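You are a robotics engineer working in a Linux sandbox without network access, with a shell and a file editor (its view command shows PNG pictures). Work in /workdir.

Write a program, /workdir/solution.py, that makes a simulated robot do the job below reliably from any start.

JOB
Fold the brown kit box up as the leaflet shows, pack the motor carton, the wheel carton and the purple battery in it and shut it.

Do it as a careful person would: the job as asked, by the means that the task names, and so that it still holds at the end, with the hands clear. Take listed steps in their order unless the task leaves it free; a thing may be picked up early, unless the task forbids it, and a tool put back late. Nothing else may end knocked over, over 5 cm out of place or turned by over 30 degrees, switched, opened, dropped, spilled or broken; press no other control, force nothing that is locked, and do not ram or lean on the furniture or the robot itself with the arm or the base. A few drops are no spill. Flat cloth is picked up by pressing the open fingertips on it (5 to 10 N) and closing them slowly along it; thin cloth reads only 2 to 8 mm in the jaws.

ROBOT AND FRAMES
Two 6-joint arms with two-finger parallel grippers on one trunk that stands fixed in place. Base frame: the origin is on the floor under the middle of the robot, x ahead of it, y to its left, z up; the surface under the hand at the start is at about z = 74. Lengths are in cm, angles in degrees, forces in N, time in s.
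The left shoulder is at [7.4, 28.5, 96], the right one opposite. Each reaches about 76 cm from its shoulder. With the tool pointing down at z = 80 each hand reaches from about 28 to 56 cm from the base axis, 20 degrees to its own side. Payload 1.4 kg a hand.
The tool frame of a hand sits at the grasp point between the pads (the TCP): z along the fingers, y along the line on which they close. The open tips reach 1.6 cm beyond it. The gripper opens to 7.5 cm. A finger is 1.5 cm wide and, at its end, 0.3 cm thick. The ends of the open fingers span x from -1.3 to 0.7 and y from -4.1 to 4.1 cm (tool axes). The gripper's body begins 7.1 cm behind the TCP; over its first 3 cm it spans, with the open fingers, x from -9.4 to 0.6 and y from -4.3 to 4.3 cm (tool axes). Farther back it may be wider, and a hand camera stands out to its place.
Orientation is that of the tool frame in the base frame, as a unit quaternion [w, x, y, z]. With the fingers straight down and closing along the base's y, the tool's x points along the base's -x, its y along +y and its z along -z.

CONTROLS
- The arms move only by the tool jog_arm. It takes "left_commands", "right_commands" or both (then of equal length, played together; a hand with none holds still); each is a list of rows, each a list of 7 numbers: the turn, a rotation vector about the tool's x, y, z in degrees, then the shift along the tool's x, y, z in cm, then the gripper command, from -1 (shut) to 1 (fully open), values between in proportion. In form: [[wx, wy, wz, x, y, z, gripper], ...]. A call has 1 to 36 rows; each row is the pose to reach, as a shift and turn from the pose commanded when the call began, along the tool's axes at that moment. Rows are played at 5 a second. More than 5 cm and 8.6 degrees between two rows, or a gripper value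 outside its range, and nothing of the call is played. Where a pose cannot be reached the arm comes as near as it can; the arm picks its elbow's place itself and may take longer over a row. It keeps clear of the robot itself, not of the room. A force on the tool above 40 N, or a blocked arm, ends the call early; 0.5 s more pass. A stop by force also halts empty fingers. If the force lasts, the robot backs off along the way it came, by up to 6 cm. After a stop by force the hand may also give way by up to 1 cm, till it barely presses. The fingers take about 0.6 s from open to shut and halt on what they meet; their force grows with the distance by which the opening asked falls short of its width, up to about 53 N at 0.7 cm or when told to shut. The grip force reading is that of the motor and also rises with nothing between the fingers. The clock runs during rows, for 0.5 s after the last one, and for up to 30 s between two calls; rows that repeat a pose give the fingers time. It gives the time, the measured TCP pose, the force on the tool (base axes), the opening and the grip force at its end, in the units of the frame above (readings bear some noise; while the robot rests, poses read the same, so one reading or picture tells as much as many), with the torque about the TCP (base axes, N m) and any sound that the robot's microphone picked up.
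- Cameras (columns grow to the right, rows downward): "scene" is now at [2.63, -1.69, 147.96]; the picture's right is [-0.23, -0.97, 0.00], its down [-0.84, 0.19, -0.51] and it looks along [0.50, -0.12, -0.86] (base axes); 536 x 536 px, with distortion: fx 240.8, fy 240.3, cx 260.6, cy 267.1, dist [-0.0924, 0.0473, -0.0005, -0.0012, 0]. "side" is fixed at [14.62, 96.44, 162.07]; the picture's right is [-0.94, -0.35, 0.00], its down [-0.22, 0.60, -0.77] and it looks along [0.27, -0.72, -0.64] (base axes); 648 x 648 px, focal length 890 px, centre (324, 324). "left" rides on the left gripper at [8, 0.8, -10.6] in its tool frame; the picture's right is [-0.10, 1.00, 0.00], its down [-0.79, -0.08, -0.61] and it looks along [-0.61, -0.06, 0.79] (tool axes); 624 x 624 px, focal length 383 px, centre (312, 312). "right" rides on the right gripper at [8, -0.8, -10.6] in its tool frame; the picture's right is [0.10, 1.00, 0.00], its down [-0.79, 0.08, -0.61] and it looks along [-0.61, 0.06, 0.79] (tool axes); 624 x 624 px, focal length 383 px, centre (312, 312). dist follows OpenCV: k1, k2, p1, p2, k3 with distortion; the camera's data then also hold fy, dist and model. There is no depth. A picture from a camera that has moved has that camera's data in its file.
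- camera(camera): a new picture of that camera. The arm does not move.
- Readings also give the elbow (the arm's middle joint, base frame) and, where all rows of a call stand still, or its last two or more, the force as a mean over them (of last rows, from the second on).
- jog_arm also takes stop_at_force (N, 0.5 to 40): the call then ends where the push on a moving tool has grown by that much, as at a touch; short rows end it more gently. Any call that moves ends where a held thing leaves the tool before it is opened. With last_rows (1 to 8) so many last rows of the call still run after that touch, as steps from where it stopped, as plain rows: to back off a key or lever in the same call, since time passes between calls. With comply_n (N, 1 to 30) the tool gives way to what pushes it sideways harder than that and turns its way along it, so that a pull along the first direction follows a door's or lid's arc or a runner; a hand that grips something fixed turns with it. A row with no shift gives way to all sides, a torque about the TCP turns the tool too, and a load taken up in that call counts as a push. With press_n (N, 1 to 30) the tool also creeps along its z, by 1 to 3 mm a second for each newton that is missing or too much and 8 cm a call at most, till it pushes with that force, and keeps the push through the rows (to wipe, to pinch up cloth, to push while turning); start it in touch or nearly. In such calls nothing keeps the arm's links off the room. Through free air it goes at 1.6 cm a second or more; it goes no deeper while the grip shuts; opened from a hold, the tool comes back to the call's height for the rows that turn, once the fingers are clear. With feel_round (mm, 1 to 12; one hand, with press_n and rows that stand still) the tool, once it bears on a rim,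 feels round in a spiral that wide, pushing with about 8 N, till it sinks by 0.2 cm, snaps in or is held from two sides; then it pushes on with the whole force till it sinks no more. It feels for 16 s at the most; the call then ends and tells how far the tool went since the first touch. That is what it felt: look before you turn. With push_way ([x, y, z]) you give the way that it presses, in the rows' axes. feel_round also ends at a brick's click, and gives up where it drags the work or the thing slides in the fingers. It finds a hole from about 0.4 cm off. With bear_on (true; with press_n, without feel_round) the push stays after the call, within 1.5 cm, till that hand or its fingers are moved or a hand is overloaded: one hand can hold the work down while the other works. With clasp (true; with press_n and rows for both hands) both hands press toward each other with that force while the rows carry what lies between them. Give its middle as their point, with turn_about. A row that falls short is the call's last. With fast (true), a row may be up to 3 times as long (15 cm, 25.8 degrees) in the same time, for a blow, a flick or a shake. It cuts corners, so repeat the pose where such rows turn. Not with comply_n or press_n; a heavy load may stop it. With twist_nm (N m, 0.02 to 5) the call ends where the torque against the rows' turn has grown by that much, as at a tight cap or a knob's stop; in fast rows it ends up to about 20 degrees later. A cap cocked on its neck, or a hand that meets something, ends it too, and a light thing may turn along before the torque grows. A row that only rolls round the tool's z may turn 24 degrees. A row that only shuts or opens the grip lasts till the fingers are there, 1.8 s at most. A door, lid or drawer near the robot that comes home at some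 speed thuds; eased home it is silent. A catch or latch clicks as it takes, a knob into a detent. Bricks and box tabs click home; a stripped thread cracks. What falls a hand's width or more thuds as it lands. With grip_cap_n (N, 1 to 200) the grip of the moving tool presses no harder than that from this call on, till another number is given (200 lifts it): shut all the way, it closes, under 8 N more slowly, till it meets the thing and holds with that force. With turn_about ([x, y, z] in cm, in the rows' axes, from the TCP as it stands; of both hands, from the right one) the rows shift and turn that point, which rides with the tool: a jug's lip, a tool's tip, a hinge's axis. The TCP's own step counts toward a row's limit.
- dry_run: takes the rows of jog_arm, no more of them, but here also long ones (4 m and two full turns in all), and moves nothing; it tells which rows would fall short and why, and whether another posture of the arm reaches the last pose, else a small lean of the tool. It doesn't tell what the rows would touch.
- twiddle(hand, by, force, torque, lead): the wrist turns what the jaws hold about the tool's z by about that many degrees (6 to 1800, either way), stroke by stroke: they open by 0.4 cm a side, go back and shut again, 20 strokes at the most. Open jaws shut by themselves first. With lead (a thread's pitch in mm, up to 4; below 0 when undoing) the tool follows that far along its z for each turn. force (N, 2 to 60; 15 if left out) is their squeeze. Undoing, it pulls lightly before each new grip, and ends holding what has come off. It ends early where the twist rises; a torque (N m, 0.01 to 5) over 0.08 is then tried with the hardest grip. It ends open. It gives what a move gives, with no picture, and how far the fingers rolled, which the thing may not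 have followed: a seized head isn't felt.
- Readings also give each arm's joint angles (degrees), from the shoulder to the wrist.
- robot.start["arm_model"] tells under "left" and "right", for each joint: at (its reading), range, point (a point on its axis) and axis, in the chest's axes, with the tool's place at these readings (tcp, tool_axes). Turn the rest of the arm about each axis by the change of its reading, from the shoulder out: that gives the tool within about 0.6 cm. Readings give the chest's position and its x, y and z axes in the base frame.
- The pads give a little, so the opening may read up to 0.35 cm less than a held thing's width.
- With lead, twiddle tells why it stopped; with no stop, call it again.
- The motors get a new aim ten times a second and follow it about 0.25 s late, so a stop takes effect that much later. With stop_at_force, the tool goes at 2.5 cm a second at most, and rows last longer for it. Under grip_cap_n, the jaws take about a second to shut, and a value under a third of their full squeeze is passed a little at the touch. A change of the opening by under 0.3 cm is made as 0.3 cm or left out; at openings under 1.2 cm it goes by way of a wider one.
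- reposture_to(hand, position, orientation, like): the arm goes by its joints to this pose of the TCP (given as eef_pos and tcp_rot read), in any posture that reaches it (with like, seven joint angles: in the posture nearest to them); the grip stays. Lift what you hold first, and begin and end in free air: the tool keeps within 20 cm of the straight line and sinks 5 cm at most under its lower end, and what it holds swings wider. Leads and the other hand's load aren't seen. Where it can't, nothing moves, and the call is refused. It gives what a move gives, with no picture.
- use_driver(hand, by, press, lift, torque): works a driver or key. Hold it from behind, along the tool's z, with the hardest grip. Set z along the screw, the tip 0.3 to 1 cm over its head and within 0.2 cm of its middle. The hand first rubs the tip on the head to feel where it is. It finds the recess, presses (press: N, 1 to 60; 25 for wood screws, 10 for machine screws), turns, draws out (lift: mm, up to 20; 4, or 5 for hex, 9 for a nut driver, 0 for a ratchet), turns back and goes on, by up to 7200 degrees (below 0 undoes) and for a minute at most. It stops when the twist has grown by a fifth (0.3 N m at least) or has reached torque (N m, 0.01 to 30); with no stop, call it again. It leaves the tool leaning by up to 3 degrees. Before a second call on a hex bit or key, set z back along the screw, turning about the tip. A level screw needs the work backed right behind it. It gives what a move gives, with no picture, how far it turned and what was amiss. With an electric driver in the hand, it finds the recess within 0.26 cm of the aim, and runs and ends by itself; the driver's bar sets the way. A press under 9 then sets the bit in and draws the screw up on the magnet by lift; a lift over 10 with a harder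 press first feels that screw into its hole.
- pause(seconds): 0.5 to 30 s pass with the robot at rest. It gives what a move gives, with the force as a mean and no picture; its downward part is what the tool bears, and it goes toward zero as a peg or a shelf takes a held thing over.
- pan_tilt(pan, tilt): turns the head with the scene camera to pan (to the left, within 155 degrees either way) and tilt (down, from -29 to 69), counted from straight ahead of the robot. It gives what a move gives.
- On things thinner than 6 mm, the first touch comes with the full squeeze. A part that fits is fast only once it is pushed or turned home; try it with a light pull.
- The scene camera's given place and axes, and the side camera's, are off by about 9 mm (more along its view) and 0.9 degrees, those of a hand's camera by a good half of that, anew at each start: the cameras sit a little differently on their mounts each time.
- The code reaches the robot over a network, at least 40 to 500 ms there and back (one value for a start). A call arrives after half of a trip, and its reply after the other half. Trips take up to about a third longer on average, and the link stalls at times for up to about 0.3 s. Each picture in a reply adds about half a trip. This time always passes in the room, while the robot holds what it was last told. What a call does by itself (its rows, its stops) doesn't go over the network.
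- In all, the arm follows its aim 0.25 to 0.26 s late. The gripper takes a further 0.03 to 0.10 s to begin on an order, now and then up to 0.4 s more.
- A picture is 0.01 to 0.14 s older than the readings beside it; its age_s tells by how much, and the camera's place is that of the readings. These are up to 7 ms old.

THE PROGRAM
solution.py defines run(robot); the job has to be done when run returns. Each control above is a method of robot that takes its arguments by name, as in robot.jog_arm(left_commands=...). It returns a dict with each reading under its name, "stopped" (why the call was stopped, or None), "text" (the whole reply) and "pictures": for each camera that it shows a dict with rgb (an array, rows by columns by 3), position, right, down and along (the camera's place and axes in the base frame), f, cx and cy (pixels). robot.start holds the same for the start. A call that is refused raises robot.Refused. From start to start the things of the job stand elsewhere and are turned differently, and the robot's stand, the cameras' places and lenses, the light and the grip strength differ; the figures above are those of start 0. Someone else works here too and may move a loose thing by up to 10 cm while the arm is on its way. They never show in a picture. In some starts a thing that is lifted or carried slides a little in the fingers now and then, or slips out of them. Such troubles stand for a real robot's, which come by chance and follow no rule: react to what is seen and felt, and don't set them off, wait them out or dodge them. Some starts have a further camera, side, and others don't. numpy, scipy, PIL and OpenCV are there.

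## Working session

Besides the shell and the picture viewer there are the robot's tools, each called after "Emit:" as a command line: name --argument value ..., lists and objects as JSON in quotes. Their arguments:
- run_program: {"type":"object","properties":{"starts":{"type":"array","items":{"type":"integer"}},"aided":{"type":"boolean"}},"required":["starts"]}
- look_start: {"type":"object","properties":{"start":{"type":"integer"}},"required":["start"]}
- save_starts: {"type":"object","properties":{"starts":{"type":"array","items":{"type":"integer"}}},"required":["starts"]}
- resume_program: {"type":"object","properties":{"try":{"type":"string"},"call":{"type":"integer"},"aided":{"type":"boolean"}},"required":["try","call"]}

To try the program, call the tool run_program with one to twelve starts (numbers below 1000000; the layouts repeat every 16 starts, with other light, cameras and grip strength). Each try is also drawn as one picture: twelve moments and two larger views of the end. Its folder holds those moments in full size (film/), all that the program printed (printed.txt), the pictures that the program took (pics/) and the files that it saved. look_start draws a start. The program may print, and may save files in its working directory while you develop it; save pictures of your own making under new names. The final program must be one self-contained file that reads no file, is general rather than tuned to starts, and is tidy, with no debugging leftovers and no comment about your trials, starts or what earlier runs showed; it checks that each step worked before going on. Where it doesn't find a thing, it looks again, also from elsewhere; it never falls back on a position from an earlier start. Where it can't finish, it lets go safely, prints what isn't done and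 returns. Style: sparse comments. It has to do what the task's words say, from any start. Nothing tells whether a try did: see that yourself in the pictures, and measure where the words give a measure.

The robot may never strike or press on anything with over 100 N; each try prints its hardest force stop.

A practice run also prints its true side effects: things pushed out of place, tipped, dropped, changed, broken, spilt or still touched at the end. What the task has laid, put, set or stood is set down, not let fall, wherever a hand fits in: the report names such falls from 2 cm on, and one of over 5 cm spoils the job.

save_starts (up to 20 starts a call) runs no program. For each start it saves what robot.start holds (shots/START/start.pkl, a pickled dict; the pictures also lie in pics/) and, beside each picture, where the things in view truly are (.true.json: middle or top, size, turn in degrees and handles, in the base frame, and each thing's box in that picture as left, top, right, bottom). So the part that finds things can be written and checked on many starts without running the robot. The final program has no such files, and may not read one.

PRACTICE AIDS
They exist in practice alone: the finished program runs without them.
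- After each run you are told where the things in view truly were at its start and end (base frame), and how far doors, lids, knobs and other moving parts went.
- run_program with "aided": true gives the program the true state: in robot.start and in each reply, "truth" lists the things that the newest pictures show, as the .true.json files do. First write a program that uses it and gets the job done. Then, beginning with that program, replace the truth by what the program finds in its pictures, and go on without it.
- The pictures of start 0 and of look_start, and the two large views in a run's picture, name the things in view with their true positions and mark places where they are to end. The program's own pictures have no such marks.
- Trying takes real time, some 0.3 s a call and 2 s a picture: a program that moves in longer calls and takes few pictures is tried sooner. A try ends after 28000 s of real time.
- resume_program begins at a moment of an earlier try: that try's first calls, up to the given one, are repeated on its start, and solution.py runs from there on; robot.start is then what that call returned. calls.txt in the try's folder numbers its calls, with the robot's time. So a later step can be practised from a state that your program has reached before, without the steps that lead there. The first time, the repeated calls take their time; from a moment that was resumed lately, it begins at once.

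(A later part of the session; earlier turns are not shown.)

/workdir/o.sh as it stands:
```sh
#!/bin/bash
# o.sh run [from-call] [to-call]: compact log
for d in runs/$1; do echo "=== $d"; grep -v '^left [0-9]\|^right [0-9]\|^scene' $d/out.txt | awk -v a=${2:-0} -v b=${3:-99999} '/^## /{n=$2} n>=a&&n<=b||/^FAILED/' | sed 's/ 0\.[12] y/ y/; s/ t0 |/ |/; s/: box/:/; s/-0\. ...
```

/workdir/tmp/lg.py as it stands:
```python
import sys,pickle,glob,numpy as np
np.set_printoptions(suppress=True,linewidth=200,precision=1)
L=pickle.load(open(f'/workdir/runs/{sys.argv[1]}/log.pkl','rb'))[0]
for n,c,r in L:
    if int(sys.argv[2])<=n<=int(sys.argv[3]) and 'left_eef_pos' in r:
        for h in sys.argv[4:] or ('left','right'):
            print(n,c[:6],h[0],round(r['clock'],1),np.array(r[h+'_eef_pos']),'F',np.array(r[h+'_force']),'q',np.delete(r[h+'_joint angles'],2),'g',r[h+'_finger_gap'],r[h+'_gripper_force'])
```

View /workdir/tmp/endm.png

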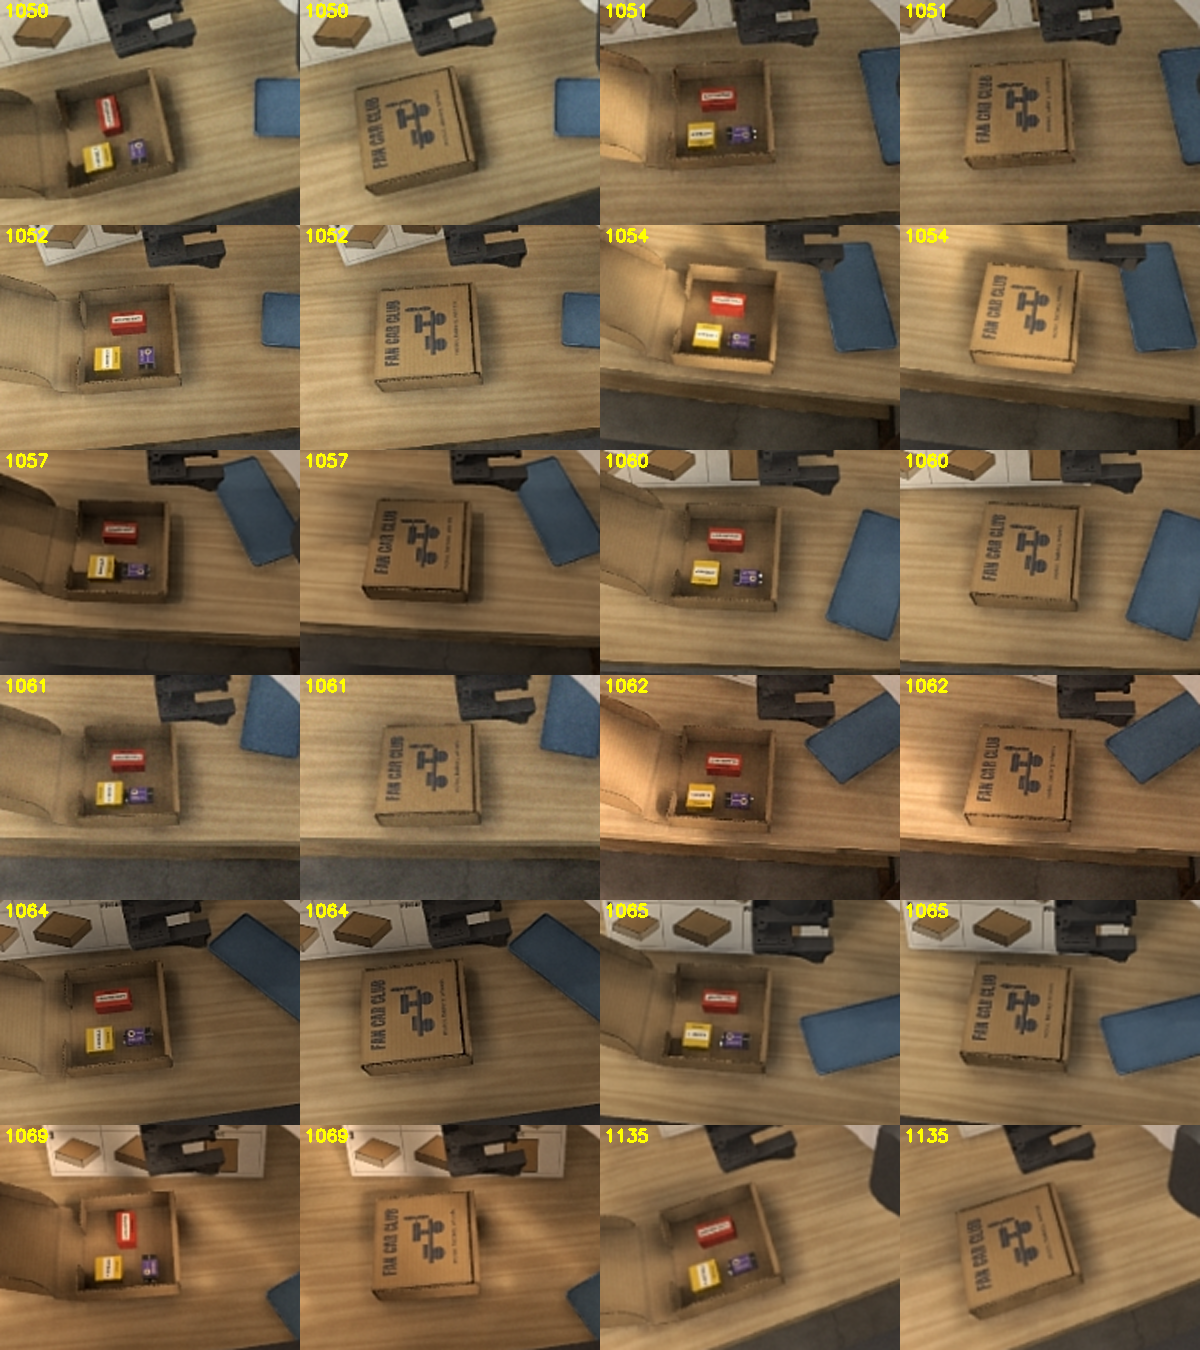

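```bash
cd /workdir; grep -n -E "^##|sight|look q" runs/176_start1054/out.txt | sed -n '/pack/,$p' | cut -c1-200 | head -50; cat dev/main.py; sed -n 1,400p dev/item.py | grep -n "def packed" -A14
```

```text
122:## 423 pack motor carton
123:     sight motor carton 0.98 [ 42.3 -16.9] 102 
126:[441 1200s] look q 1.63 at [41.4  7.4 -0.2] moved [-0. -0.  0.] BW 34 FLAP 78 LBE 89 LLW 96 RBE 89 RLW 95
127:     sight motor carton 0.99 [44.5  7.6] 90 
128:## 441 pack wheel carton
129:     sight wheel carton 0.96 [ 49.9 -15.7] 12 
132:[459 1240s] look q 1.63 at [41.5  7.4 -0.2] moved [ 0.1 -0.1  0.1] BW 35 FLAP 78 LBE 88 LLW 96 RBE 89 RLW 95
133:     sight motor carton 0.99 [44.6  7.6] 90 
134:     sight wheel carton 0.98 [37.2 10.4] 2 
135:## 459 pack purple battery
136:     sight purple battery 0.52 [ 57.4 -14.6] 97 
139:[477 1280s] look q 1.61 at [41.5  7.4 -0.2] moved [ 0.   0.1 -0.1] BW 34 FLAP 78 LBE 89 LLW 96 RBE 89 RLW 95
140:     sight motor carton 0.92 [44.5 10.6] 7 [3.2 3.  6.2]
141:     sight wheel carton 0.97 [37.3 10.5] 1 
142:     sight purple battery 0.72 [37.4  5.9] 93 
143:## 477 pack motor carton
147:[490 1306s] look q 1.60 at [41.4  7.4 -0.2] moved [-0. -0. -0.] BW 34 FLAP 78 LBE 88 LLW 97 RBE 89 RLW 95
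148:     sight motor carton 0.99 [44.4  7.6] 90 
149:     sight wheel carton 0.98 [37.2 10.5] 0 
150:     sight purple battery 0.70 [37.4  4.7] 85 
151:## 490 shut lid
159:[509 1360s] look q 1.84 at [41.5  7.4 -0.1] moved [0.1 0.  0.2] BW 89 LID 91 FLAP 120 LBE 88 LLW 88 RBE 85 RLW 81


def shut(box):
    return slope(box) > 172 and box.angles['back wall'] > 80


def tray_place(body, box):
    """Where the blank should lie for the next fold, with room for the hands; None if it lies well."""
    near, far = box.angles['left side'], box.angles['right side']
    room = (-14, -20 if min(near, far) < 72 else -22.5), (np.interp(far, (35, 50, 75), (17, 15.5, 13.2)), 34)
    return body.table.spot(box, 38.5, 12, 8 if far < 72 and near < 12 else 13.5, *room)


def tray_step(body, box):
    """The next step while the front wall is not rolled over."""
    A, goal = box.angles, tray_place(body, box)
    if goal is not None:
        return tow if A['right side'] > 72 else drag, goal
    for side, start in (('right', start_far_side), ('left', start_near_side)):
        if A[side + ' side'] < 12:
            return start,
        if A[side + ' side'] < 86 - 3 * box.tries['bend side ' + side] and A[side + ' front ear'] < 45:
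            return raise_side if A[side + ' side'] < 36 else bend_side, side
    for side in HANDS:
        if A[side + ' front ear'] < 83 - 3 * box.tries['fold front ear ' + side]:
            return fold_front_ear, side
    return (start_front,) if A['front wall'] < 10 else (roll_front,)


def lid_step(box):
    """The next step till the lid is ready to be shut."""
    A = box.angles
    if min(A['left back ear'], A['right back ear']) < (84 if box.tries['fold back ears'] < 3 and A['back wall'] < 15
                                                       else 78):
        return fold_back_ears,
    for side in HANDS:
        if A[side + ' lid wing'] < 42:
            return (raise_back,) if slope(box) < 25 or A['lid flap'] > 30 else (fold_wing, side)
    for side in HANDS:
        if A[side + ' lid wing'] < 89.5:
            return press_wing, side
    if slope(box) < 25:
        return raise_back,
    if A['lid flap'] < 58:
        return fold_flap,


def packing_step(body, box, items):
    goal = body.table.spot(box, 38, 7, 11, (-12, -14), (12, 30))
    if goal is not None:
        return move_box, goal
    for item in items:
        if not item.packed(box):
            return pack, item, items
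    return shut_lid,


def next_step(body, box, items):
    if box.angles['inner wall'] < 85:
        return tray_step(body, box)
    if body.clicks < 2 and box.tries['lock front'] < 3:
        return lock_front,
    if not shut(box):
        return lid_step(box) or packing_step(body, box, items)


def proceed(body, box, items):
    """Takes the step that the state of the box calls for, looks at the result, and so on till the box is shut."""
    while step := next_step(body, box, items):
        action, *arguments = step
        name = ' '.join([action.__name__.replace('_', ' ')] + [str(a) for a in arguments if isinstance(a, (str, Item))])
        box.tries[name] += 1
        box.shoves = box.shoves + 1 if action in (drag, tow, move_box) else 0
        if box.tries[name] > (20 if box.shoves else 8 if action is start_far_side else 5):
            raise Trouble(f'could not {name}')
        if begin_step(body, box, name, arguments, items): return  #DEV
        before, trouble = dict(box.angles), False
        try:
            action(body, box, *arguments)
        except Trouble as why:
            print(f'{name}: {why}')
            body.recover()
            box.move(*box.place)
            trouble = True
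        views = look(body, box, before, trouble)
        if box.angles['lid flap'] > 45 and not shut(box):
            for item in items:
                if not item.sight(views, body.table) and box.tries['pack ' + item.name] < 3:
                    item.foot = None
50:    def packed(self, box):
51-        """Whether it was set down in the box, clear of where wings and flap go; after some tries it is enough that it
52-        lies inside."""
53-        lenient = box.tries['pack ' + self.name] > 3
54-        if self.foot is None or self.size[2] > HEADROOM:
55-            return False
56-        return (self.laid or lenient) and (abs(box.local(self.corners())[:, :2] - (0, 0.4)) < V(7.9, 7) + lenient).all()
57-
58-    def patch(self, view, mask, table):
59-        """The middle of the largest patch of its colour on the table, if there is one."""
60-        P = plane(np.arange(table.edge - 2, 76, 0.25), np.arange(table.end - 3, 48, 0.25), TABLE + 2)
61-        shown = view.sample(mask.astype(np.float32), view.project(P)) * ((P - view.p) @ view.R[:, 2] > 5)
62-        dense = cv2.GaussianBlur(shown, (0, 0), 7)
63-        if dense.max() > 0.05:
64-            near = P[(shown > 0.3) & (np.linalg.norm(P - P.reshape(-1, 3)[dense.argmax()], axis=2) < 7)]
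```

```bash
cd /workdir; cat dev/item.py; cat dev/pack.py
```

```text
ITEMS = {'motor carton': (6.2, 3.2, 3.0), 'wheel carton': (4.4, 4.4, 2.4), 'purple battery': (4.8, 2.6, 1.7)}
HEADROOM = 4.5
CUBE = np.array(list(itertools.product((-0.5, 0.5), (-0.5, 0.5), (0, 1))))
CUBE_TOP = np.array(list(itertools.product(*[np.linspace(-0.5, 0.5, 6)] * 2, [1])))


def hues(view):
    """How much redder and bluer than the wood each pixel is, and where the colour of each thing shows."""
    c = np.log(cv2.GaussianBlur(view.rgb.astype(np.float32), (0, 0), 1.1 if view.arm else 0.7) + 8)
    hue = c[..., ::2] - c[..., 1:2]
    red, blue = np.moveaxis(hue - np.median(hue[view.free > 0], 0), 2, 0)
    masks = (red > 0.33) & (blue < 0.45), (blue < -0.4) & (abs(red) < 0.17), (blue > 0.48) & (red > -0.15)
    return red, blue, {name: mask & ~view.blind for name, mask in zip(ITEMS, masks)}


def hull(shape, points):
    return cv2.fillConvexPoly(np.zeros(shape, np.uint8),
                              cv2.convexHull(np.round(points * 8).astype(np.int32)), 1, shift=3)


def sharpness(slopes, polygon):
    """The length of the polygon's sides along which the picture changes across them. The slopes are those of its
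    channels along the picture's two axes."""
    sides = np.roll(polygon, -1, 0) - polygon
    length = np.linalg.norm(sides, axis=1) + 1e-9
    along = sides / length[:, None]
    points = polygon[:, None] + sides[:, None] * np.linspace(0.08, 0.92, 14)[:, None]
    du, dv = (cv2.remap(s, points.astype(np.float32), None, cv2.INTER_LINEAR) for s in slopes)
    a, b = along.T[..., None, None]
    change = np.linalg.norm(dv * a - du * b, axis=2) - np.linalg.norm(du * a + dv * b, axis=2)
    return length @ np.tanh(change / 0.02).mean(1)


class Item:
    """A thing to pack: its length, width and height as it lies, the middle of its underside, and its turn."""
    def __init__(self, name):
        self.name, self.size, self.foot, self.yaw, self.laid = name, V(*ITEMS[name]), None, 0.0, False

    def __str__(self):
        return self.name

    def corners(self):
        return self.foot + CUBE * self.size @ rot(Z, self.yaw).T

    def top(self):
        return self.foot + CUBE_TOP * self.size @ rot(Z, self.yaw).T

    def packed(self, box):
        """Whether it was set down in the box, clear of where wings and flap go; after some tries it is enough that it
        lies inside."""
        lenient = box.tries['pack ' + self.name] > 3
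        if self.foot is None or self.size[2] > HEADROOM:
            return False
        return (self.laid or lenient) and (abs(box.local(self.corners())[:, :2] - (0, 0.4)) < V(7.9, 7) + lenient).all()

    def patch(self, view, mask, table):
        """The middle of the largest patch of its colour on the table, if there is one."""
        P = plane(np.arange(table.edge - 2, 76, 0.25), np.arange(table.end - 3, 48, 0.25), TABLE + 2)
        shown = view.sample(mask.astype(np.float32), view.project(P)) * ((P - view.p) @ view.R[:, 2] > 5)
        dense = cv2.GaussianBlur(shown, (0, 0), 7)
        if dense.max() > 0.05:
            near = P[(shown > 0.3) & (np.linalg.norm(P - P.reshape(-1, 3)[dense.argmax()], axis=2) < 7)]
            return np.percentile(near, (3, 97), axis=0).mean(0) if len(near) else None

    def fit(self, view, table):
        """Fits its outline to what differs from the surroundings in a view: how fully that fills it, its place and its
        size."""
        red, blue, masks = hues(view)
        point = self.patch(view, masks[self.name], table)
        coloured = point is not None
        if not coloured:
            point = self.foot
        if point is None or (point - view.p) @ view.R[:, 2] < 12:
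            return 0, None, self.size * 0
        around = lambda r: view.project(V(*point[:2], TABLE) + CUBE * (2 * r, 2 * r, 4))
        low, high = around(6).min(0).astype(int), around(6).max(0).astype(int)
        pixels = np.stack(np.meshgrid(*map(np.arange, low, high)), -1)
        crop = lambda image: view.sample(image.astype(np.float32), pixels)
        bins = tuple(np.clip((crop(c) + 1.6) * 25, 0, 79).astype(int) for c in (red, blue))
        shown = crop(np.ones_like(red) * ~view.blind)
        ring = shown * (hull(shown.shape, around(3.8) - low) == 0)
        usual = np.zeros((80, 80))
        np.add.at(usual, bins, ring / max(ring.sum(), 1))
        odds = np.clip(np.log(0.004 / (cv2.GaussianBlur(usual, (0, 0), 0.8)[bins] + 1e-9)), -0.8, 0.8) * shown
        odds[crop(sum(masks.values())) > 0] = -1
        own = np.argwhere((cv2.morphologyEx(crop(masks[self.name]), cv2.MORPH_OPEN, np.ones((2, 2))) > 0)
                          & (hull(shown.shape, around(5) - low) > 0))
        if len(own):
            odds[hull(odds.shape, own[:, ::-1]) > 0] = 1

        channels = cv2.GaussianBlur(np.dstack([crop(red), crop(blue), 0.4 * crop(view.grey)]), (0, 0), 1)
        slopes = [s * cv2.erode(shown, np.ones((7, 7)))[..., None] for s in np.gradient(channels, axis=(1, 0))]
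        scale = view.K[0, 0] / np.linalg.norm(point - view.p)

        corners = lambda x, size: view.project(V(*x[:2], TABLE + CARD) + CUBE * size @ rot(Z, 20 * x[2]).T) - low
        outline = lambda x, size: (odds * hull(odds.shape, corners(x, size))).sum()
        cover = lambda c: hull(odds.shape, c) + 2 * hull(odds.shape, c[1::2])
        fill = lambda x, size: (odds * cover(corners(x, size))).sum() / max(cover(corners(x, size)).sum(), 1)

        def cost(x, size):
            c = corners(x, size).astype(np.float32)
            edges = sum(sharpness(slopes, cv2.convexHull(part)[:, 0]) for part in (c, c[1::2].copy()))
            return -(odds * cover(c)).sum() - scale * edges

        def best(*size):
            x, steps = V(*point[:2], 0), [V(0, 0, turn) for turn in np.arange(0, 9, 0.75)]
            for reach in 0.8, 0.3:
                options = lambda x: dict(initial_simplex=x + reach * np.eye(4, 3), xatol=0.04, fatol=np.inf)
                fits = [minimize(cost, start, (size,), 'Nelder-Mead', options=options(start))
                        for start in sorted(x + steps, key=lambda x: cost(x, size))[:3]]
                x = min(fits, key=lambda fit: fit.fun).x
                steps = list(itertools.product(*[np.linspace(-0.7, 0.7, 5)] * 2, np.linspace(-1.2, 1.2, 7)))
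            return x, V(*size)
        a, b, c = ITEMS[self.name]
        flat, on_side, on_end = best(a, b, c), best(a, c, b), best(b, c, a)
        found = flat if cost(*flat) <= 0.9 * cost(*on_side) else on_side
        if view.arm and fill(*on_end) > 0.85 and outline(*on_end) > 1.1 * outline(*found):
            found = on_end
        share = fill(*found)
        return (max(share, 0.05) if coloured else share * (share > 0.5)) * (1 if view.arm else 0.6), *found

    def sight(self, views, table):
        """Takes its place from the view that shows it best, and tells how well that is. A poor view only counts if it
        has moved."""
        fill, x, size = max((self.fit(view, table) for view in views),
                            key=lambda found: (found[2][2] > HEADROOM, found[0]))
        note_item(self, fill, x, size, views)  #DEV
        if fill > 0.4 or fill and (self.foot is None or np.linalg.norm(x[:2] - self.foot[:2]) > 3.5):
            self.foot, self.yaw, self.size = V(*x[:2], TABLE + CARD), 20 * x[2], size
        return fill


SPOTS = {'motor carton': (3.8, 0.8), 'wheel carton': (-3.4, 3.7), 'purple battery': (-3.4, -2.8)}


def item_grip(item, foot, heading, tilt, gap, side=0.0):
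    """The jaws about a thing that lies at that place, with the fingers pointing along the heading and down."""
    ahead = rot(Z, heading) @ X
    R = rot(ahead, side) @ tool(ahead * sin(tilt) - Z * cos(tilt), -ahead)
    return Aim(foot + np.interp(item.size[2], (1.7, 3), (1.15, 1.7)) * Z, R, gap, at=V(-0.2, 0, 1.0))


def crowding(grip, obstacles):
    """How many of the points lie where the fingers go."""
    x, y, z = ((obstacles - grip.tcp) @ grip.R).T
    return ((z < 1.9) & (x < 1.1) & (x > 0.93 * z - 3.2) & (abs(abs(y) - grip.gap / 2 - 0.25) < 0.7)).sum()


def choose_grip(body, item, obstacles, margin):
    """The grip on the thing that is in reach, least crowded and least askew, and the width that it shuts on."""
    arm, options, leans = body.arm['right'], [], (0, 4.5, -4.5, 9, -9, 18, -18, 27, -27)
    for quarter, tilt, side, spare in itertools.product(range(4), (1, 8, 15, 22, 29, 36), leans, (2.4, 1.3)):
        width = item.size[1 - quarter % 2]
        grip = item_grip(item, item.foot, item.yaw + 90 * quarter, tilt, min(width + spare, OPEN), side)
        lack = margin - min(arm.margin(grip), arm.margin(grip.shifted(8 * Z)))
        cost = abs(side) * width ** 2 / 90 + 2.5 * (abs(side) > 20) + (tilt - 22) ** 2 / 120
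        cost += 0.2 * width + 2 * (width > 5.5) - spare
        cost += np.interp(lack, (-2, 0, 8, 16, 200), (0, 0.5, 6, 20, 60))
        cost += 2 * min(crowding(grip, obstacles), 3) + 0.5 * (np.linalg.norm(rotvec(arm.aim.R.T @ grip.R)) > 25)
        options.append((cost, len(options), grip, width))
    best = [option[2:] for option in sorted(options)[:16]]
    return next((option for option in best if body.allows('right', option[0].shifted(-0.5, 0, -0.3))), best[0])


def choose_spot(box, item, width, others):
    """The free place in the box that is nearest to the one meant for the thing."""
    half, taken = V(width, item.size[:2].sum() - width) / 2, box.local(others)[:, :2]
    shifts = np.array(list(itertools.product(np.arange(-10, 10.1, 0.5), repeat=2)))
    spots = [p for p in SPOTS[item.name] + shifts if (abs(p - (0, 0.4)) + half < (7.3, 6.1)).all()]
    cost = lambda p: (abs(taken - p) < half + (1.5, 0.7)).all(1).sum() + 0.1 * np.linalg.norm(p - SPOTS[item.name])
    return box.at(*min(spots, key=cost), CARD)


def find(body, box, item):
    """Looks over the table from several places till the thing shows."""
    for x, y, heading in (33, -27, 0), (30, -30, -35), (41, -22, 10), (30, -8, 20), (*box.at(0, -12, 0)[:2], 80):
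        ahead = rot(Z, heading) @ X
        body.swing(right=Aim((x, y, TABLE + 22), tool(0.25 * ahead - Z, -ahead), OPEN))
        if item.sight([body.view('right'), body.view('scene')], body.table):
            return
    raise Trouble(f'the {item} was not found')


def approach(body, box, item, obstacles):
    """Brings the right hand over the thing till it is seen to lie where the fingers will go down."""
    arm, fill = body.arm['right'], 0
    for looks in range(6):
        if item.foot is None:
            find(body, box, item)
        grip, width = choose_grip(body, item, obstacles, 8 + 2 * box.tries['pack ' + item.name])
        above = grip.shifted(-3 * grip.R[:, 2] + 5 * Z)
        shift, turn = np.linalg.norm(arm.aim.tcp - above.tcp), np.linalg.norm(rotvec(arm.aim.R.T @ above.R))
        there = fill > 0.3 and shift < 2.5 and turn < 25
        if not there:
            body.swing(right=above.but(gap=OPEN))
        if there or fill > 0.3 and looks > 3:
            return grip, width
        fill = item.sight([body.view('right')], body.table)
        if not fill:
            item.foot = None
    raise Trouble(f'the {item} could not be made out')


def lay_down(body, item, grip, obstacles):
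    """Lays a thing that stands on end on its side, with a push at its top to where there is most room."""
    room = lambda p: min(np.linalg.norm(obstacles - p, axis=1).min(), p[0] - body.table.edge, p[1] - body.table.end)
    way = max((rot(Z, item.yaw + 90 * k) @ X for k in range(4)), key=lambda w: room(item.foot + 5 * w))
    top = grip.but(p=item.foot + (item.size[2] - 0.5) * Z, gap=0)
    item.foot = None
    body.go(right=[top.shifted(4 * Z - 4.5 * way), top.shifted(-4.5 * way),
                   top.shifted(2 * way), top.shifted(2 * way + 5 * Z)], step=1.0)


def pack(body, box, item, items):
    arm, walls = body.arm['right'], box.outline()
    others = np.vstack([np.zeros((0, 3))]
                       + [other.top() for other in items if other is not item and other.foot is not None])
    obstacles = np.vstack([walls[walls[:, 2] > TABLE + 1.2], others])
    grip, width = approach(body, box, item, obstacles)
    if item.packed(box):
        return
    if item.size[2] > HEADROOM:
        return lay_down(body, item, grip, obstacles)
    item.laid = False
    holds = lambda: abs(arm.gap - width + 0.1) < 0.7
    body.go(right=grip.shifted(4 * Z), step=1.2, hold=1)
    grip = grip.shifted(np.clip(arm.aim.p - arm.place(), -0.4, 0.4) * (1, 1, 0))
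    held = grip.but(gap=0)
    body.go(right=[grip.shifted(3 * Z), grip], step=0.7, hold=1, spare=0.4)
    if arm.place()[2] > item.foot[2] + item.size[2] + 0.4:
        raise Trouble('a finger has come down on something')
    body.go(right=held, hold=6, grip_cap_n=30)
    state(body, box, f'gripped {width}', 'right')  #DEV
    spot = choose_spot(box, item, width, others)
    down = item_grip(item, spot, box.place[2] + 90, 24, 0)
    legs = ((held.shifted(7 * Z), {}), (down.shifted(7.5 * Z), {'by_joints': True}),
            ([down.shifted(Z), down.but(F=-3 * Z)], {'step': 0.8}))
    try:
        for aims, options in legs:
            if holds():
                body.go(right=aims, hold=2, **options)
    except Trouble:
        if holds():
            body.go(right=[arm.aim.but(gap=0).shifted(2 * Z), held.shifted(7 * Z), held], hold=2)
        raise
    state(body, box, 'set', 'right')  #DEV
    if not holds():
        raise Trouble(f'the {item} is not in the fingers')
    free = down.but(gap=min(width + 1.4, OPEN))
    body.go(right=[down, free, free, free.shifted(4 * Z), free.shifted(8 * Z)], rows=2, grip_cap_n=200)
    item.foot, item.yaw, item.laid = spot, box.place[2] + 90 * (width == item.size[1]), True
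```

```bash
cd /workdir; ./o.sh 176_start1061 70 100 | cut -c1-230; grep -n "def take_wall" -A42 dev/job.py; grep -n "def bend_side" -A30 dev/job.py
```

```text
=== runs/176_start1061
## 78 bend side right
[84 219s] pinched: | l 8.3,2.7,1.6 e -0.9,0.2,-0.8 F 0,0,1 g 0.2/57
   !! 85 stopped in row 5 (left hand): the force on the tool passed its limit at 40 N (the readings are from after the stop)
bend side right: stopped in row 5 (left hand): the force on the tool passed its limit at 40 N (the readings are from after the stop)
[95 229s] look q 1.40 at [37.3 11.8  2.4] moved [-2.5  0.2  1. ] WT -10 IW 6 RS 47 RBE 35
## 95 drag [39.5 12.   0. ]
[97 241s] dragged: | l 4.7,24.2,0.5 e 0.2,0.2,0.2 F 0,-1,-9 g 0/43 | r 4.7,-5.9,0.3 e 0.4,0.1,0 F -0,-0,-6 g 0/42
[106 252s] look q 1.40 at [40.  12.2  0.5] moved [0.5 0.2 0.5] WT -11 IW 7 RS 47 RBE 35
179:def take_wall(body, box, side, angle, hand='left', **where):
180-    """The jaws come down astride a leaning wall and draw it upright, which they only do under a force limit."""
181-    grip, now = wall_grip(box, side, angle, hand=hand, **where), box.angles[side + ' side']
182-    out, low = 4.8 * cos(now), max(4.8 * sin(now) - 2.5, 0.6)
183-    outward = out / 2 - 2.3 * cos(angle) - 0.1
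184-    around = grip.eased(box.R @ V(-SIDE[side] * outward, 0, low - 2.3)).but(gap=abs(out) + 3.5)
185-    body.swing(**{OTHER[hand]: overlook(box, OTHER[hand]).shifted(0, -9 * SIDE[hand], 0)})
186-    body.swing(**{hand: around.shifted(7 * Z)})
187-    body.go(**{hand: around}, step=1)
188-    body.go(**{hand: around.but(gap=abs(out) + 1)}, rows=2)
189-    body.go(**{hand: grip}, hold=3, grip_cap_n=50)
190-    body.go(**{hand: grip}, grip_cap_n=200)
191-    state(body, box, 'pinched', hand)  #DEV
192-    if not pinching(body, hand):
193-        raise Trouble(f'the {side} side was missed')
194-    return grip
195-
196-
197-def set_crease(body, seconds=30):
198-    """A crease that is held shut for a while springs back less."""
199-    body.call('pause', seconds=seconds)
200-
201-
202-def bend_side(body, box, side):
203-    """Bends a side wall far over with the wrist, so that it springs back to upright. The box is turned as the wrist
204-    needs it."""
205-    hand, top = OTHER[side], 152 + 2 * SIDE[side]
206-    arm, where = body.arm[hand], dict(hand=hand, v=2.5 * SIDE[hand], lean=10 if hand == 'left' else 41)
207-
208-    def roll(change):
209-        b = box.moved(*(box.place + change))
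210-        grips = (wall_grip(b, side, a, **where).but(F=-4 * Z) for a in np.arange(top - 64, top + 1, 4))
211-        fits = body.table.gap(b.place, (-14, -19), (10, 34)) > 0 and b.place[0] > body.table.edge + 7
212-        return list(itertools.takewhile(lambda grip: arm.free(grip, 3), grips)) if fits or not change.any() else []
213-    changes = [V(x, 0, yaw) for x, yaw in itertools.product((0, -2, 2, 4), (0, -4, -8, -12, -16, 5))]
214-    over = max(map(roll, sorted(changes, key=lambda c: abs(c) @ (1, 0, 0.4))), key=len)
215-    upright = take_wall(body, box, side, 88, **where)
216-    body.go(**{hand: [upright, *over]}, hold=2)
217-    state(body, box, f'over {top - 68 + 4 * len(over):.0f}', hand)  #DEV
218-    set_crease(body)
219-    state(body, box, 'held', hand)  #DEV
220-    body.go(**{hand: [*over[::-1], upright]})
221-    let_go(body, hand, 3.5)
202:def bend_side(body, box, side):
203-    """Bends a side wall far over with the wrist, so that it springs back to upright. The box is turned as the wrist
204-    needs it."""
205-    hand, top = OTHER[side], 152 + 2 * SIDE[side]
206-    arm, where = body.arm[hand], dict(hand=hand, v=2.5 * SIDE[hand], lean=10 if hand == 'left' else 41)
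207-
208-    def roll(change):
209-        b = box.moved(*(box.place + change))
210-        grips = (wall_grip(b, side, a, **where).but(F=-4 * Z) for a in np.arange(top - 64, top + 1, 4))
211-        fits = body.table.gap(b.place, (-14, -19), (10, 34)) > 0 and b.place[0] > body.table.edge + 7
212-        return list(itertools.takewhile(lambda grip: arm.free(grip, 3), grips)) if fits or not change.any() else []
213-    changes = [V(x, 0, yaw) for x, yaw in itertools.product((0, -2, 2, 4), (0, -4, -8, -12, -16, 5))]
214-    over = max(map(roll, sorted(changes, key=lambda c: abs(c) @ (1, 0, 0.4))), key=len)
215-    upright = take_wall(body, box, side, 88, **where)
216-    body.go(**{hand: [upright, *over]}, hold=2)
217-    state(body, box, f'over {top - 68 + 4 * len(over):.0f}', hand)  #DEV
218-    set_crease(body)
219-    state(body, box, 'held', hand)  #DEV
220-    body.go(**{hand: [*over[::-1], upright]})
221-    let_go(body, hand, 3.5)
222-    box.angles.update({side + ' side': 88, side + ' front ear': -15, side + ' back ear': -15 if side == 'left' else -4})
223-
224-
225-def tow(body, box, goal):
226-    """Moves the box by its far wall."""
227-    where = dict(v=2.5, lean=15)
228-    take_wall(body, box, 'right', 88, **where)
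229-    beyond = goal + np.clip(goal - box.place, -0.4, 0.4)
230-    body.go(left=[wall_grip(b, 'right', 88, **where) for b in box.way_to(beyond)], hold=2)
231-    box.move(*goal)
232-    let_go(body, 'left')
```

```bash
cd /workdir; python3 tmp/lg.py 176_start1061 80 90 left | cut -c1-220; python3 tmp/lg.py 171_start1030 75 95 left | cut -c1-220 | tail -22
```

```text
80 jog_ar l 213.2 [49.7 16.8 83.7] F [-6.2  1.6  0. ] q [ 17.2  52.8  59.6  69.   77.4 -66.9] g 6.79 0.0
81 jog_ar l 215.2 [49.9 16.6 76.9] F [0.1 0.  2.6] q [ 17.2  57.6  66.5  56.6  77.3 -66.8] g 6.79 0.2
82 jog_ar l 216.5 [50.1 16.6 76.9] F [-0.7  0.4  2.2] q [ 17.3  57.6  66.5  56.2  77.3 -66.8] g 4.31 0.1
83 jog_ar l 217.9 [47.7 16.8 77.2] F [ 7.4 -1.6  0.3] q [ 17.8  54.   73.   55.4  76.8 -66.4] g 0.22 55.8
84 jog_ar l 218.8 [47.7 16.8 77.2] F [ 5.6 -1.1 -0.9] q [ 17.8  54.   73.   55.4  76.8 -66.3] g 0.22 56.6
85 jog_ar l 220.3 [47.8 16.8 77.6] F [-7.1  1.3  1.5] q [ 17.8  52.9  73.9  54.7  77.1 -66.3] g 0.22 56.2
86 jog_ar l 222.2 [48.1 17.9 81.6] F [-0.1 -0.7 -1.5] q [ 16.3  51.2  67.7  64.4  77.1 -67.4] g 1.71 0.1
87 repost l 223.0 [47.9 19.8 85.3] F [-1.9  0.3 -1.4] q [ 14.1  48.   64.9  71.3  77.2 -68.9] g 1.71 0.0
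88 repost l 224.0 [47.7 19.9 85.6] F [ 0.9 -1.5 -2.2] q [ 14.   48.   64.4  72.5  77.2 -69. ] g 1.71 0.1
89 jog_ar l 226.4 [43.4 32.7 95. ] F [ 5.2 -1.7  1.3] q [  1.8  19.6  88.2  69.2  88.1 -89.7] g 7.47 0.1
75 jog_ar l 183.7 [33.6 33.2 96. ] F [3.8 0.6 1.2] q [  1.3  -5.8 114.7  62.3  88.2 -82. ] g 7.49 0.1
78 jog_ar l 192.4 [34.7 39.2 82.6] F [-3.  -1.7  1. ] q [-25.5  22.1 115.5  40.1  69.5 -25.6] g 0.0 41.8
79 jog_ar l 198.0 [41.2 39.2 75.9] F [-2.8 -0.6  6.3] q [-21.6  39.1 106.2  28.3  69.4 -21.2] g 0.0 42.7
80 jog_ar l 200.1 [40.8 38.7 80. ] F [ 0.2  1.1 -3.1] q [-21.2  33.9 104.   36.9  69.2 -20.9] g 0.0 42.1
81 jog_ar l 201.5 [40.8 41.8 85.7] F [ 1.1  0.2 -2.2] q [-25.2  30.2  95.2  50.4  69.3 -25.2] g 0.0 42.4
82 jog_ar l 206.2 [44.9 32.7 95.8] F [-0.9  0.9 -3.6] q [  1.7  16.9  90.5  64.1  88.1 -95.1] g 7.49 0.0
86 jog_ar l 208.8 [32.9 32.6 96.1] F [3.7 0.  1.5] q [  2.6  -7.6 116.2  62.2  88.4 -80.7] g 7.49 0.1
89 jog_ar l 215.5 [32.9 32.6 96. ] F [3.3 0.9 1.1] q [  2.7  -7.6 116.3  62.2  88.4 -80.6] g 7.49 0.0
90 jog_ar l 218.5 [51.4 15.5 84. ] F [-7.4  2.6  0.8] q [ 18.4  49.2  65.2  60.4  77.6 -72.4] g 6.81 0.1
91 jog_ar l 220.6 [51.2 15.5 77.3] F [0.4 0.1 1.6] q [ 18.4  54.5  71.3  49.8  77.6 -72.1] g 6.81 0.1
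92 jog_ar l 222.0 [51.3 15.5 77.3] F [-1.7  0.2  2.4] q [ 18.4  54.5  71.3  49.4  77.6 -72.1] g 4.29 0.1
93 jog_ar l 223.5 [50.2 15.4 78.6] F [ 7.7 -1.4  2.4] q [ 18.8  50.6  75.5  48.7  77.5 -71.3] g 0.21 54.8
94 jog_ar l 224.3 [50.2 15.4 78.5] F [ 7.5 -1.4  1.7] q [ 18.8  50.6  75.5  48.7  77.6 -71.3] g 0.21 55.3
95 jog_ar l 229.0 [45.7 15.5 77.4] F [-2.3  0.1 13.1] q [ 32.2  47.1 144.3 -73.5 106.8 -74.1] g 0.36 55.4
```

```bash
cd /workdir; cat dev/e54.py; echo ----; cat dev/e74.py; echo ----; cat mk.py; echo ---; sed -n 1,200p dev/debug.py | head -120; sed -n 160,178p dev/job.py
```

```text
P.update(aided=1)
def exp(body, box):
    proceed(body, box, D.items)
----
P.update(aided=1, stop=('start far',))
def exp(body, box):
    proceed(body, box, D.items)
----
#!/usr/bin/env python3
# mk.py exp.py [run checkpoint]
import sys, base64, zlib, glob, os, pickle
mods=[m for m in ('kin','model','see','body','sight','look','item','job','pack','main','debug') if os.path.exists(f'/workdir/dev/{m}.py')]
s=''.join(open(f'/workdir/dev/{m}.py').read() for m in mods)+'\n\n'+open(f'/workdir/dev/{sys.argv[1]}.py').read()
if len(sys.argv)>2:
    d=sorted(glob.glob(f'/workdir/runs/{sys.argv[2]}*'))[0]; k=sys.argv[3]; raw=open(f'{d}/cp_{k}.pkl','rb').read() if os.path.exists(f'{d}/cp_{k}.pkl') else pickle.load(open(f'{d}/cps.pkl','rb'))[int(k) if k.isdigit() else k]
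    if raw[:1]==b'x': raw=zlib.decompress(raw)
    n=int(d.split('start')[1])
    s+=f'\nSAVED={base64.b64encode(zlib.compress(raw))!r}\nHAS_SIDE={os.path.exists(d+"/pics/000_side.png") or os.path.exists(f"/workdir/shots/{n}/pics/000_side.png")}\n'
    print('resume',os.path.basename(d),pickle.loads(raw)['calls'])
open('/workdir/solution.py','w').write(s)
---


import builtins, pickle, time, base64, zlib, traceback
np.set_printoptions(suppress=True, linewidth=220, precision=2)
_out = open('out.txt', 'w')
def print(*a):
    builtins.print(*a, file=_out, flush=True)

class D:
    T, fresh, log, pics, calls, clock, last, cps = {}, [], [], [], 0, 0.0, None, {}

def _back():
    t = D.T['brown kit box']
    q = (V(*D.T['lid']['centre']) - t['centre']) @ rot(Z, t['yaw']) @ rot(X, t['tilt'])
    def miss(b):
        R, o = frames({'back wall': b, 'lid': D.T['lid']['now']})['lid']
        return np.linalg.norm((R @ V(0, 21.625, 0.15) + o - (0, 0, 0.15) - q)[1:])
    D.T['back wall'] = dict(D.T.get('back wall', {}), now=float(min(np.arange(-45, 100, 0.5), key=miss)))

def _note(r):
    for t in r.get('truth') or []:
        D.T[t['name'].replace('brown kit box ', '')] = t
    D.fresh = [t['name'].replace('brown kit box ', '') for t in r.get('truth') or []]
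    if 'brown kit box' in D.fresh:
        _sides()
        if 'lid' in D.fresh and 'back wall' not in D.fresh: _back(); D.fresh.append('back wall')
    if 'clock' in r: D.clock = r['clock']
    if 'left_eef_pos' in r: D.last = r

_call = Body.call
def _logged(s, control, **kw):
    r = _call(s, control, **kw)
    D.calls += 1
    _note(r)
    D.log.append((D.calls, control, {k: v for k, v in r.items() if k not in ('pictures', 'truth', 'text')}))
    if control == 'camera' and D.mock: D.pics.append({})
    elif control == 'camera':
        pic = dict(r['pictures'][kw['camera']]); pic['rgb'] = cv2.imencode('.png', pic['rgb'], [cv2.IMWRITE_PNG_COMPRESSION, 1])[1]
        with open('pics.pkl', 'ab') as f:
            D.pics.append(dict(call=D.calls, cam=kw['camera'], at=f.tell())); pickle.dump((pic, np.packbits(getattr(s.arm.get(kw['camera']), 'blind', False))), f)
    elif control != 'dry_run':
        for line in r['text'].split('\n'):
            k = line.split(':')[0]
            if not (k.startswith(('left_', 'right_', 'chest', 'head', 'clock')) or 'joints allow' in k or 'so far' in k):
                print('   !!', D.calls, line)
    return r
Body.call = _logged

def _force(self):
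    torque = STIFF * np.radians(self.strain())
    w = 1 / (STIFF * np.radians(self.slack))
    return np.linalg.lstsq(self.levers(self.q, self.aim.at) * w[:, None], torque * w, rcond=None)[0]
Arm.force = _force

def _sides():
    t = D.T['brown kit box']; R = rot(Z, t['yaw']) @ rot(X, t['tilt'] * (t['tilt'] > 1.5))
    for side, sg in (('left', -1), ('right', 1)):
        for e in (' front ear', ' back ear'):
            if side + ' side' not in D.fresh and side + e in D.fresh:
                q, a = (V(*D.T[side + e]['pivot']) - t['centre']) @ R, V(*D.T[side + e]['axis']) @ R
                a = a * np.sign(a[0] * (q[0] - sg * 9.15) + a[2] * q[2])
                D.T[side + ' side'] = dict(now=math.degrees(math.atan2(a[2], sg * a[0]))); D.fresh.append(side + ' side')

def true_box(box):
    t = D.T['brown kit box']
    tilt = t['tilt'] if t['tilt'] > 1.5 else 0
    box.move(*(V(*t['centre']) + rot(Z, t['yaw']) @ V(0, 8.8 * (1 - cos(tilt)) + 0.15 * sin(tilt), 0))[:2], t['yaw'], tilt)
    for n in NAMES[1:]:
        if n in D.fresh and 'now' in D.T[n]: box.angles[n] = D.T[n]['now']

SHORT = {n: ''.join(w[0] for w in n.split()).upper() for n in NAMES}
SHORT.update({'lid': 'LID', 'lid flap': 'FLAP'})
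def state(body, box, tag='', *hands):
    t = D.T.get('brown kit box')
    msg = f"[{D.calls} {D.clock:.0f}s] {tag}:"
    if t:
        d = box.local(V(*t['centre']) + (*D.gauge[:2], 0))
        msg += f" box {d[0]:.1f} {d[1]:.1f} {d[2]:.1f} y{(t['yaw'] + D.gauge[2] - box.place[2] + 180) % 360 - 180:.0f} t{t['tilt']:.0f} | " + ' '.join(f"{SHORT[n]} {D.T[n]['now']:.0f}" for n in NAMES if n in D.fresh and not (box.angles['inner wall'] > 85 and n in LOCKED and abs(D.T[n]['now'] - LOCKED[n]) < 4) and 'now' in D.T[n] and abs(D.T[n]['now']) > 2.5)
    f = lambda v: ','.join(f'{x:.1f}' for x in v)
    for h in hands:
        a = body.arm[h]
        msg += f" | {h[0]} {f(box.local(a.place()))} e {f((a.place() - a.aim.p) @ box.R)} F {','.join(f'{x:.0f}' for x in a.force() @ box.R)} g {a.gap:.1f}/{D.last[h + '_gripper_force']:.0f}"
    print(msg)
    D.cps[D.calls] = snapshot(body, box)

def snapshot(body, box):
    arms = {h: dict(vars(a), aim=dict(vars(a.aim)), table=None, blind=np.packbits(a.blind)) for h, a in body.arm.items()}
    return zlib.compress(pickle.dumps(dict(arms=arms, box=vars(box), calls=D.calls, T=D.T, gauge=D.gauge, clicks=body.clicks, head=body.head, gains=body.gains, table=D.table and vars(D.table), items=[vars(i) for i in D.items])), 1)

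def restore(robot):
    S = pickle.loads(zlib.decompress(base64.b64decode(SAVED)))
    body = Body.__new__(Body); body.robot = robot; body.arm = {}; body.head = S.get('head'); body.clicks = S.get('clicks', 0); body.gains = S.get('gains', {c: np.ones(3) for c in ('left', 'right', 'scene')})
    for h, d in S['arms'].items():
        a = body.arm[h] = Arm.__new__(Arm); a.unsure = True; a.blind = False; a.table = None; a.lens = V(7.96, 0.78 * SIDE[h], -10.67); vars(a).update(d); a.aim = Aim(**d['aim'])
        if getattr(a.blind, 'dtype', 0) == np.uint8: a.blind = np.unpackbits(a.blind).reshape(624, 624) > 0 if len(a.blind) > 1 else False
    box = Box(0, 0, 0); vars(box).update(S['box']); box.tries = collections.Counter(box.tries)
    D.calls, D.T, D.gauge = S['calls'], S['T'], S.get('gauge', np.zeros(3))
    D.table = Table.__new__(Table); vars(D.table).update(S.get('table') or dict(edge=23, things=np.zeros((0, 2))))
    vars(D.table).setdefault('brink', D.table.edge)
    if not hasattr(D.table, 'foot'): D.table.foot = np.full(len(Table.ys), D.table.things[D.table.things[:, 1] > 0, 0].min(initial=61))
    if len(D.table.foot) < len(Table.ys): D.table.foot = np.r_[D.table.foot, np.full(len(Table.ys) - len(D.table.foot), 200)]
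    body.use(D.table)
    D.items = [Item(n) for n in ITEMS]
    for i, d in zip(D.items, S.get('items', ())): vars(i).update(d)
    if 'lid' in D.T: _back()
    if type(robot).__name__ == 'Mock': robot.resume(body, D.T)
    return body, box

def begin(robot):
    body = Body(robot)
    if MOCK(body): body.gains = {c: np.ones(3) for c in ('left', 'right', 'scene')}
    D.items = [Item(n) for n in ITEMS]
    if MOCK(body):
        for h in HANDS: body.settle(h, PARKED[h])
        box = Box(0, 0, 0); true_box(box); D.table = Table.__new__(Table); vars(D.table).update(robot.table); D.table.brink = D.table.edge
        body.use(D.table)
    else:
        box = survey(body); D.table = body.table
        print('edge', D.table.edge, 'end', D.table.end, 'foot', D.table.foot[60::20], [a.offset.round(1) for a in body.arm.values()])
    if D.T: t = D.T['brown kit box']; D.gauge = box.place - (*t['centre'][:2], t['yaw']); print('gauge', D.gauge)
    hold = holder(box, OTHER[hand], -5 * s, -2.2 * s, 38, -25 if s > 0 else -5)
    beside = aim(first).eased(0.7 * box.R @ c.n)
    land(body, hand, [beside.shifted(Z), beside], hold)
    angles = np.r_[first, first, np.arange(first, 45, 4), np.arange(50, 111, 10), 110, 110]
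    push(body, hand, [aim(a) for a in angles] + [aim(95).eased()], hold, step=0.9)
    state(body, box, 'sweep', hand)  #DEV
    body.go(**{hand: [aim(a).eased() for a in (80, 65, 50)]})
    leave(body)
    box.angles[name] = 50


def wall_grip(box, side, angle, v=7.9, lean=22, tilt=0.0, hand='left'):
    """A hand shut on a side wall, with the floor tilted up about the near crease."""
    wall, near = Crease(box, side + ' side', v, 4.8), Crease(box, 'left side', v, 4.8)
    foot = near.o + rot(wall.t, tilt) @ (wall.o - near.o)
    return box.aim(foot + wall.way(angle) * 2.3,
                   rot(wall.t, angle - 90) @ leaning(hand, lean), 0, -2 * Z, V(0.6, 0, 1.6))
```

```bash
cd /workdir; grep -E "^(8[0-6]) " runs/176_start1061/calls.txt | cut -c1-300; ls runs/176_start1061 | head -20; ./o.sh 176_start1061 40 84 | cut -c1-200; ./o.sh 176_start1061 100 125 | cut -c1-200
```

```text
80 213.2 s jog_arm
81 215.2 s jog_arm
82 216.5 s jog_arm
83 217.9 s jog_arm
84 218.8 s jog_arm
85 220.3 s jog_arm
86 222.2 s jog_arm
calls.txt
cps.pkl
film
film.png
log.pkl
out.txt
pics
pics.pkl
printed.txt
solution.py
=== runs/176_start1061
## 40 drag [39.5 12.   0. ]
[42 136s] dragged: | l -4.1,23.9,0.4 e 0,-0.2,0.1 F -0,0,-8 g 0/43 | r 3.8,-6.2,0.4 e 0.1,-0.3,0.1 F -0,1,-10 g 0/43
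[51 147s] look q 1.32 at [40.1 11.5  0.9] moved [ 0.6 -0.5  0.9] 
## 51 start far side
[53 156s] landed: | l 14.3,11.2,0.2 e -0,-0,0.2 F 0,-0,-3 g 5.0/0
[54 161s] ear: | l 12.8,10.1,3.2 e -0.4,-0.1,-0.8 F -0,0,0 g 5.0/0
[55 163s] again: | l 14.2,11.1,0.2 e -0.1,-0.1,0.2 F 1,-0,-3 g 5.0/0
[56 169s] start: | l 12.4,10.1,4.8 e -0.3,-0.3,0.5 F 1,0,-1 g 5.0/0
[65 179s] look q 1.36 at [40.  11.4  1.1] moved [-0.  -0.1  0.2] WT -6 RS 20 RBE 35
## 65 raise side right
[68 194s] sweep: | l 10.2,2.8,4.3 e 1.3,0.3,0.6 F -1,-1,-1 g 2.5/1
[78 205s] look q 1.38 at [39.8 11.6  1.4] moved [-0.2  0.2  0.2] WT -8 RS 47 RBE 36
## 78 bend side right
[84 219s] pinched: | l 8.3,2.7,1.6 e -0.9,0.2,-0.8 F 0,0,1 g 0.2/57
   !! 85 stopped in row 5 (left hand): the force on the tool passed its limit at 40 N (the readings are from after the stop)
bend side right: stopped in row 5 (left hand): the force on the tool passed its limit at 40 N (the readings are from after the stop)
[95 229s] look q 1.40 at [37.3 11.8  2.4] moved [-2.5  0.2  1. ] WT -10 IW 6 RS 47 RBE 35
=== runs/176_start1061
## 106 bend side right
[112 265s] pinched: | l 8.4,2.6,1.5 e -0.8,0.1,-1.0 F 0,0,1 g 0.2/56
[113 270s] over 150: | l 6.3,2.9,0.7 e -0.8,0.4,-0.6 F 3,-0,-4 g 0.3/56
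[114 300s] held: | l 6.3,2.9,0.6 e -0.9,0.4,-0.7 F 3,0,-5 g 0.2/56
[124 314s] look q 1.44 at [39.8 12.1  1.4] moved [-0.2 -0.1  0.8] WT -11 IW 8 RS 87 RFE -14
## 124 tow [44.5 12.   0. ]
[130 327s] pinched: | l 9.2,2.2,2.6 e -0,-0.3,0.2 F 0,0,-2 g 0.2/56
[140 338s] look q 1.36 at [44.4 11.6  0.5] moved [-0.1 -0.4  0.5] WT -12 IW 9 RS 87 RFE -14
```

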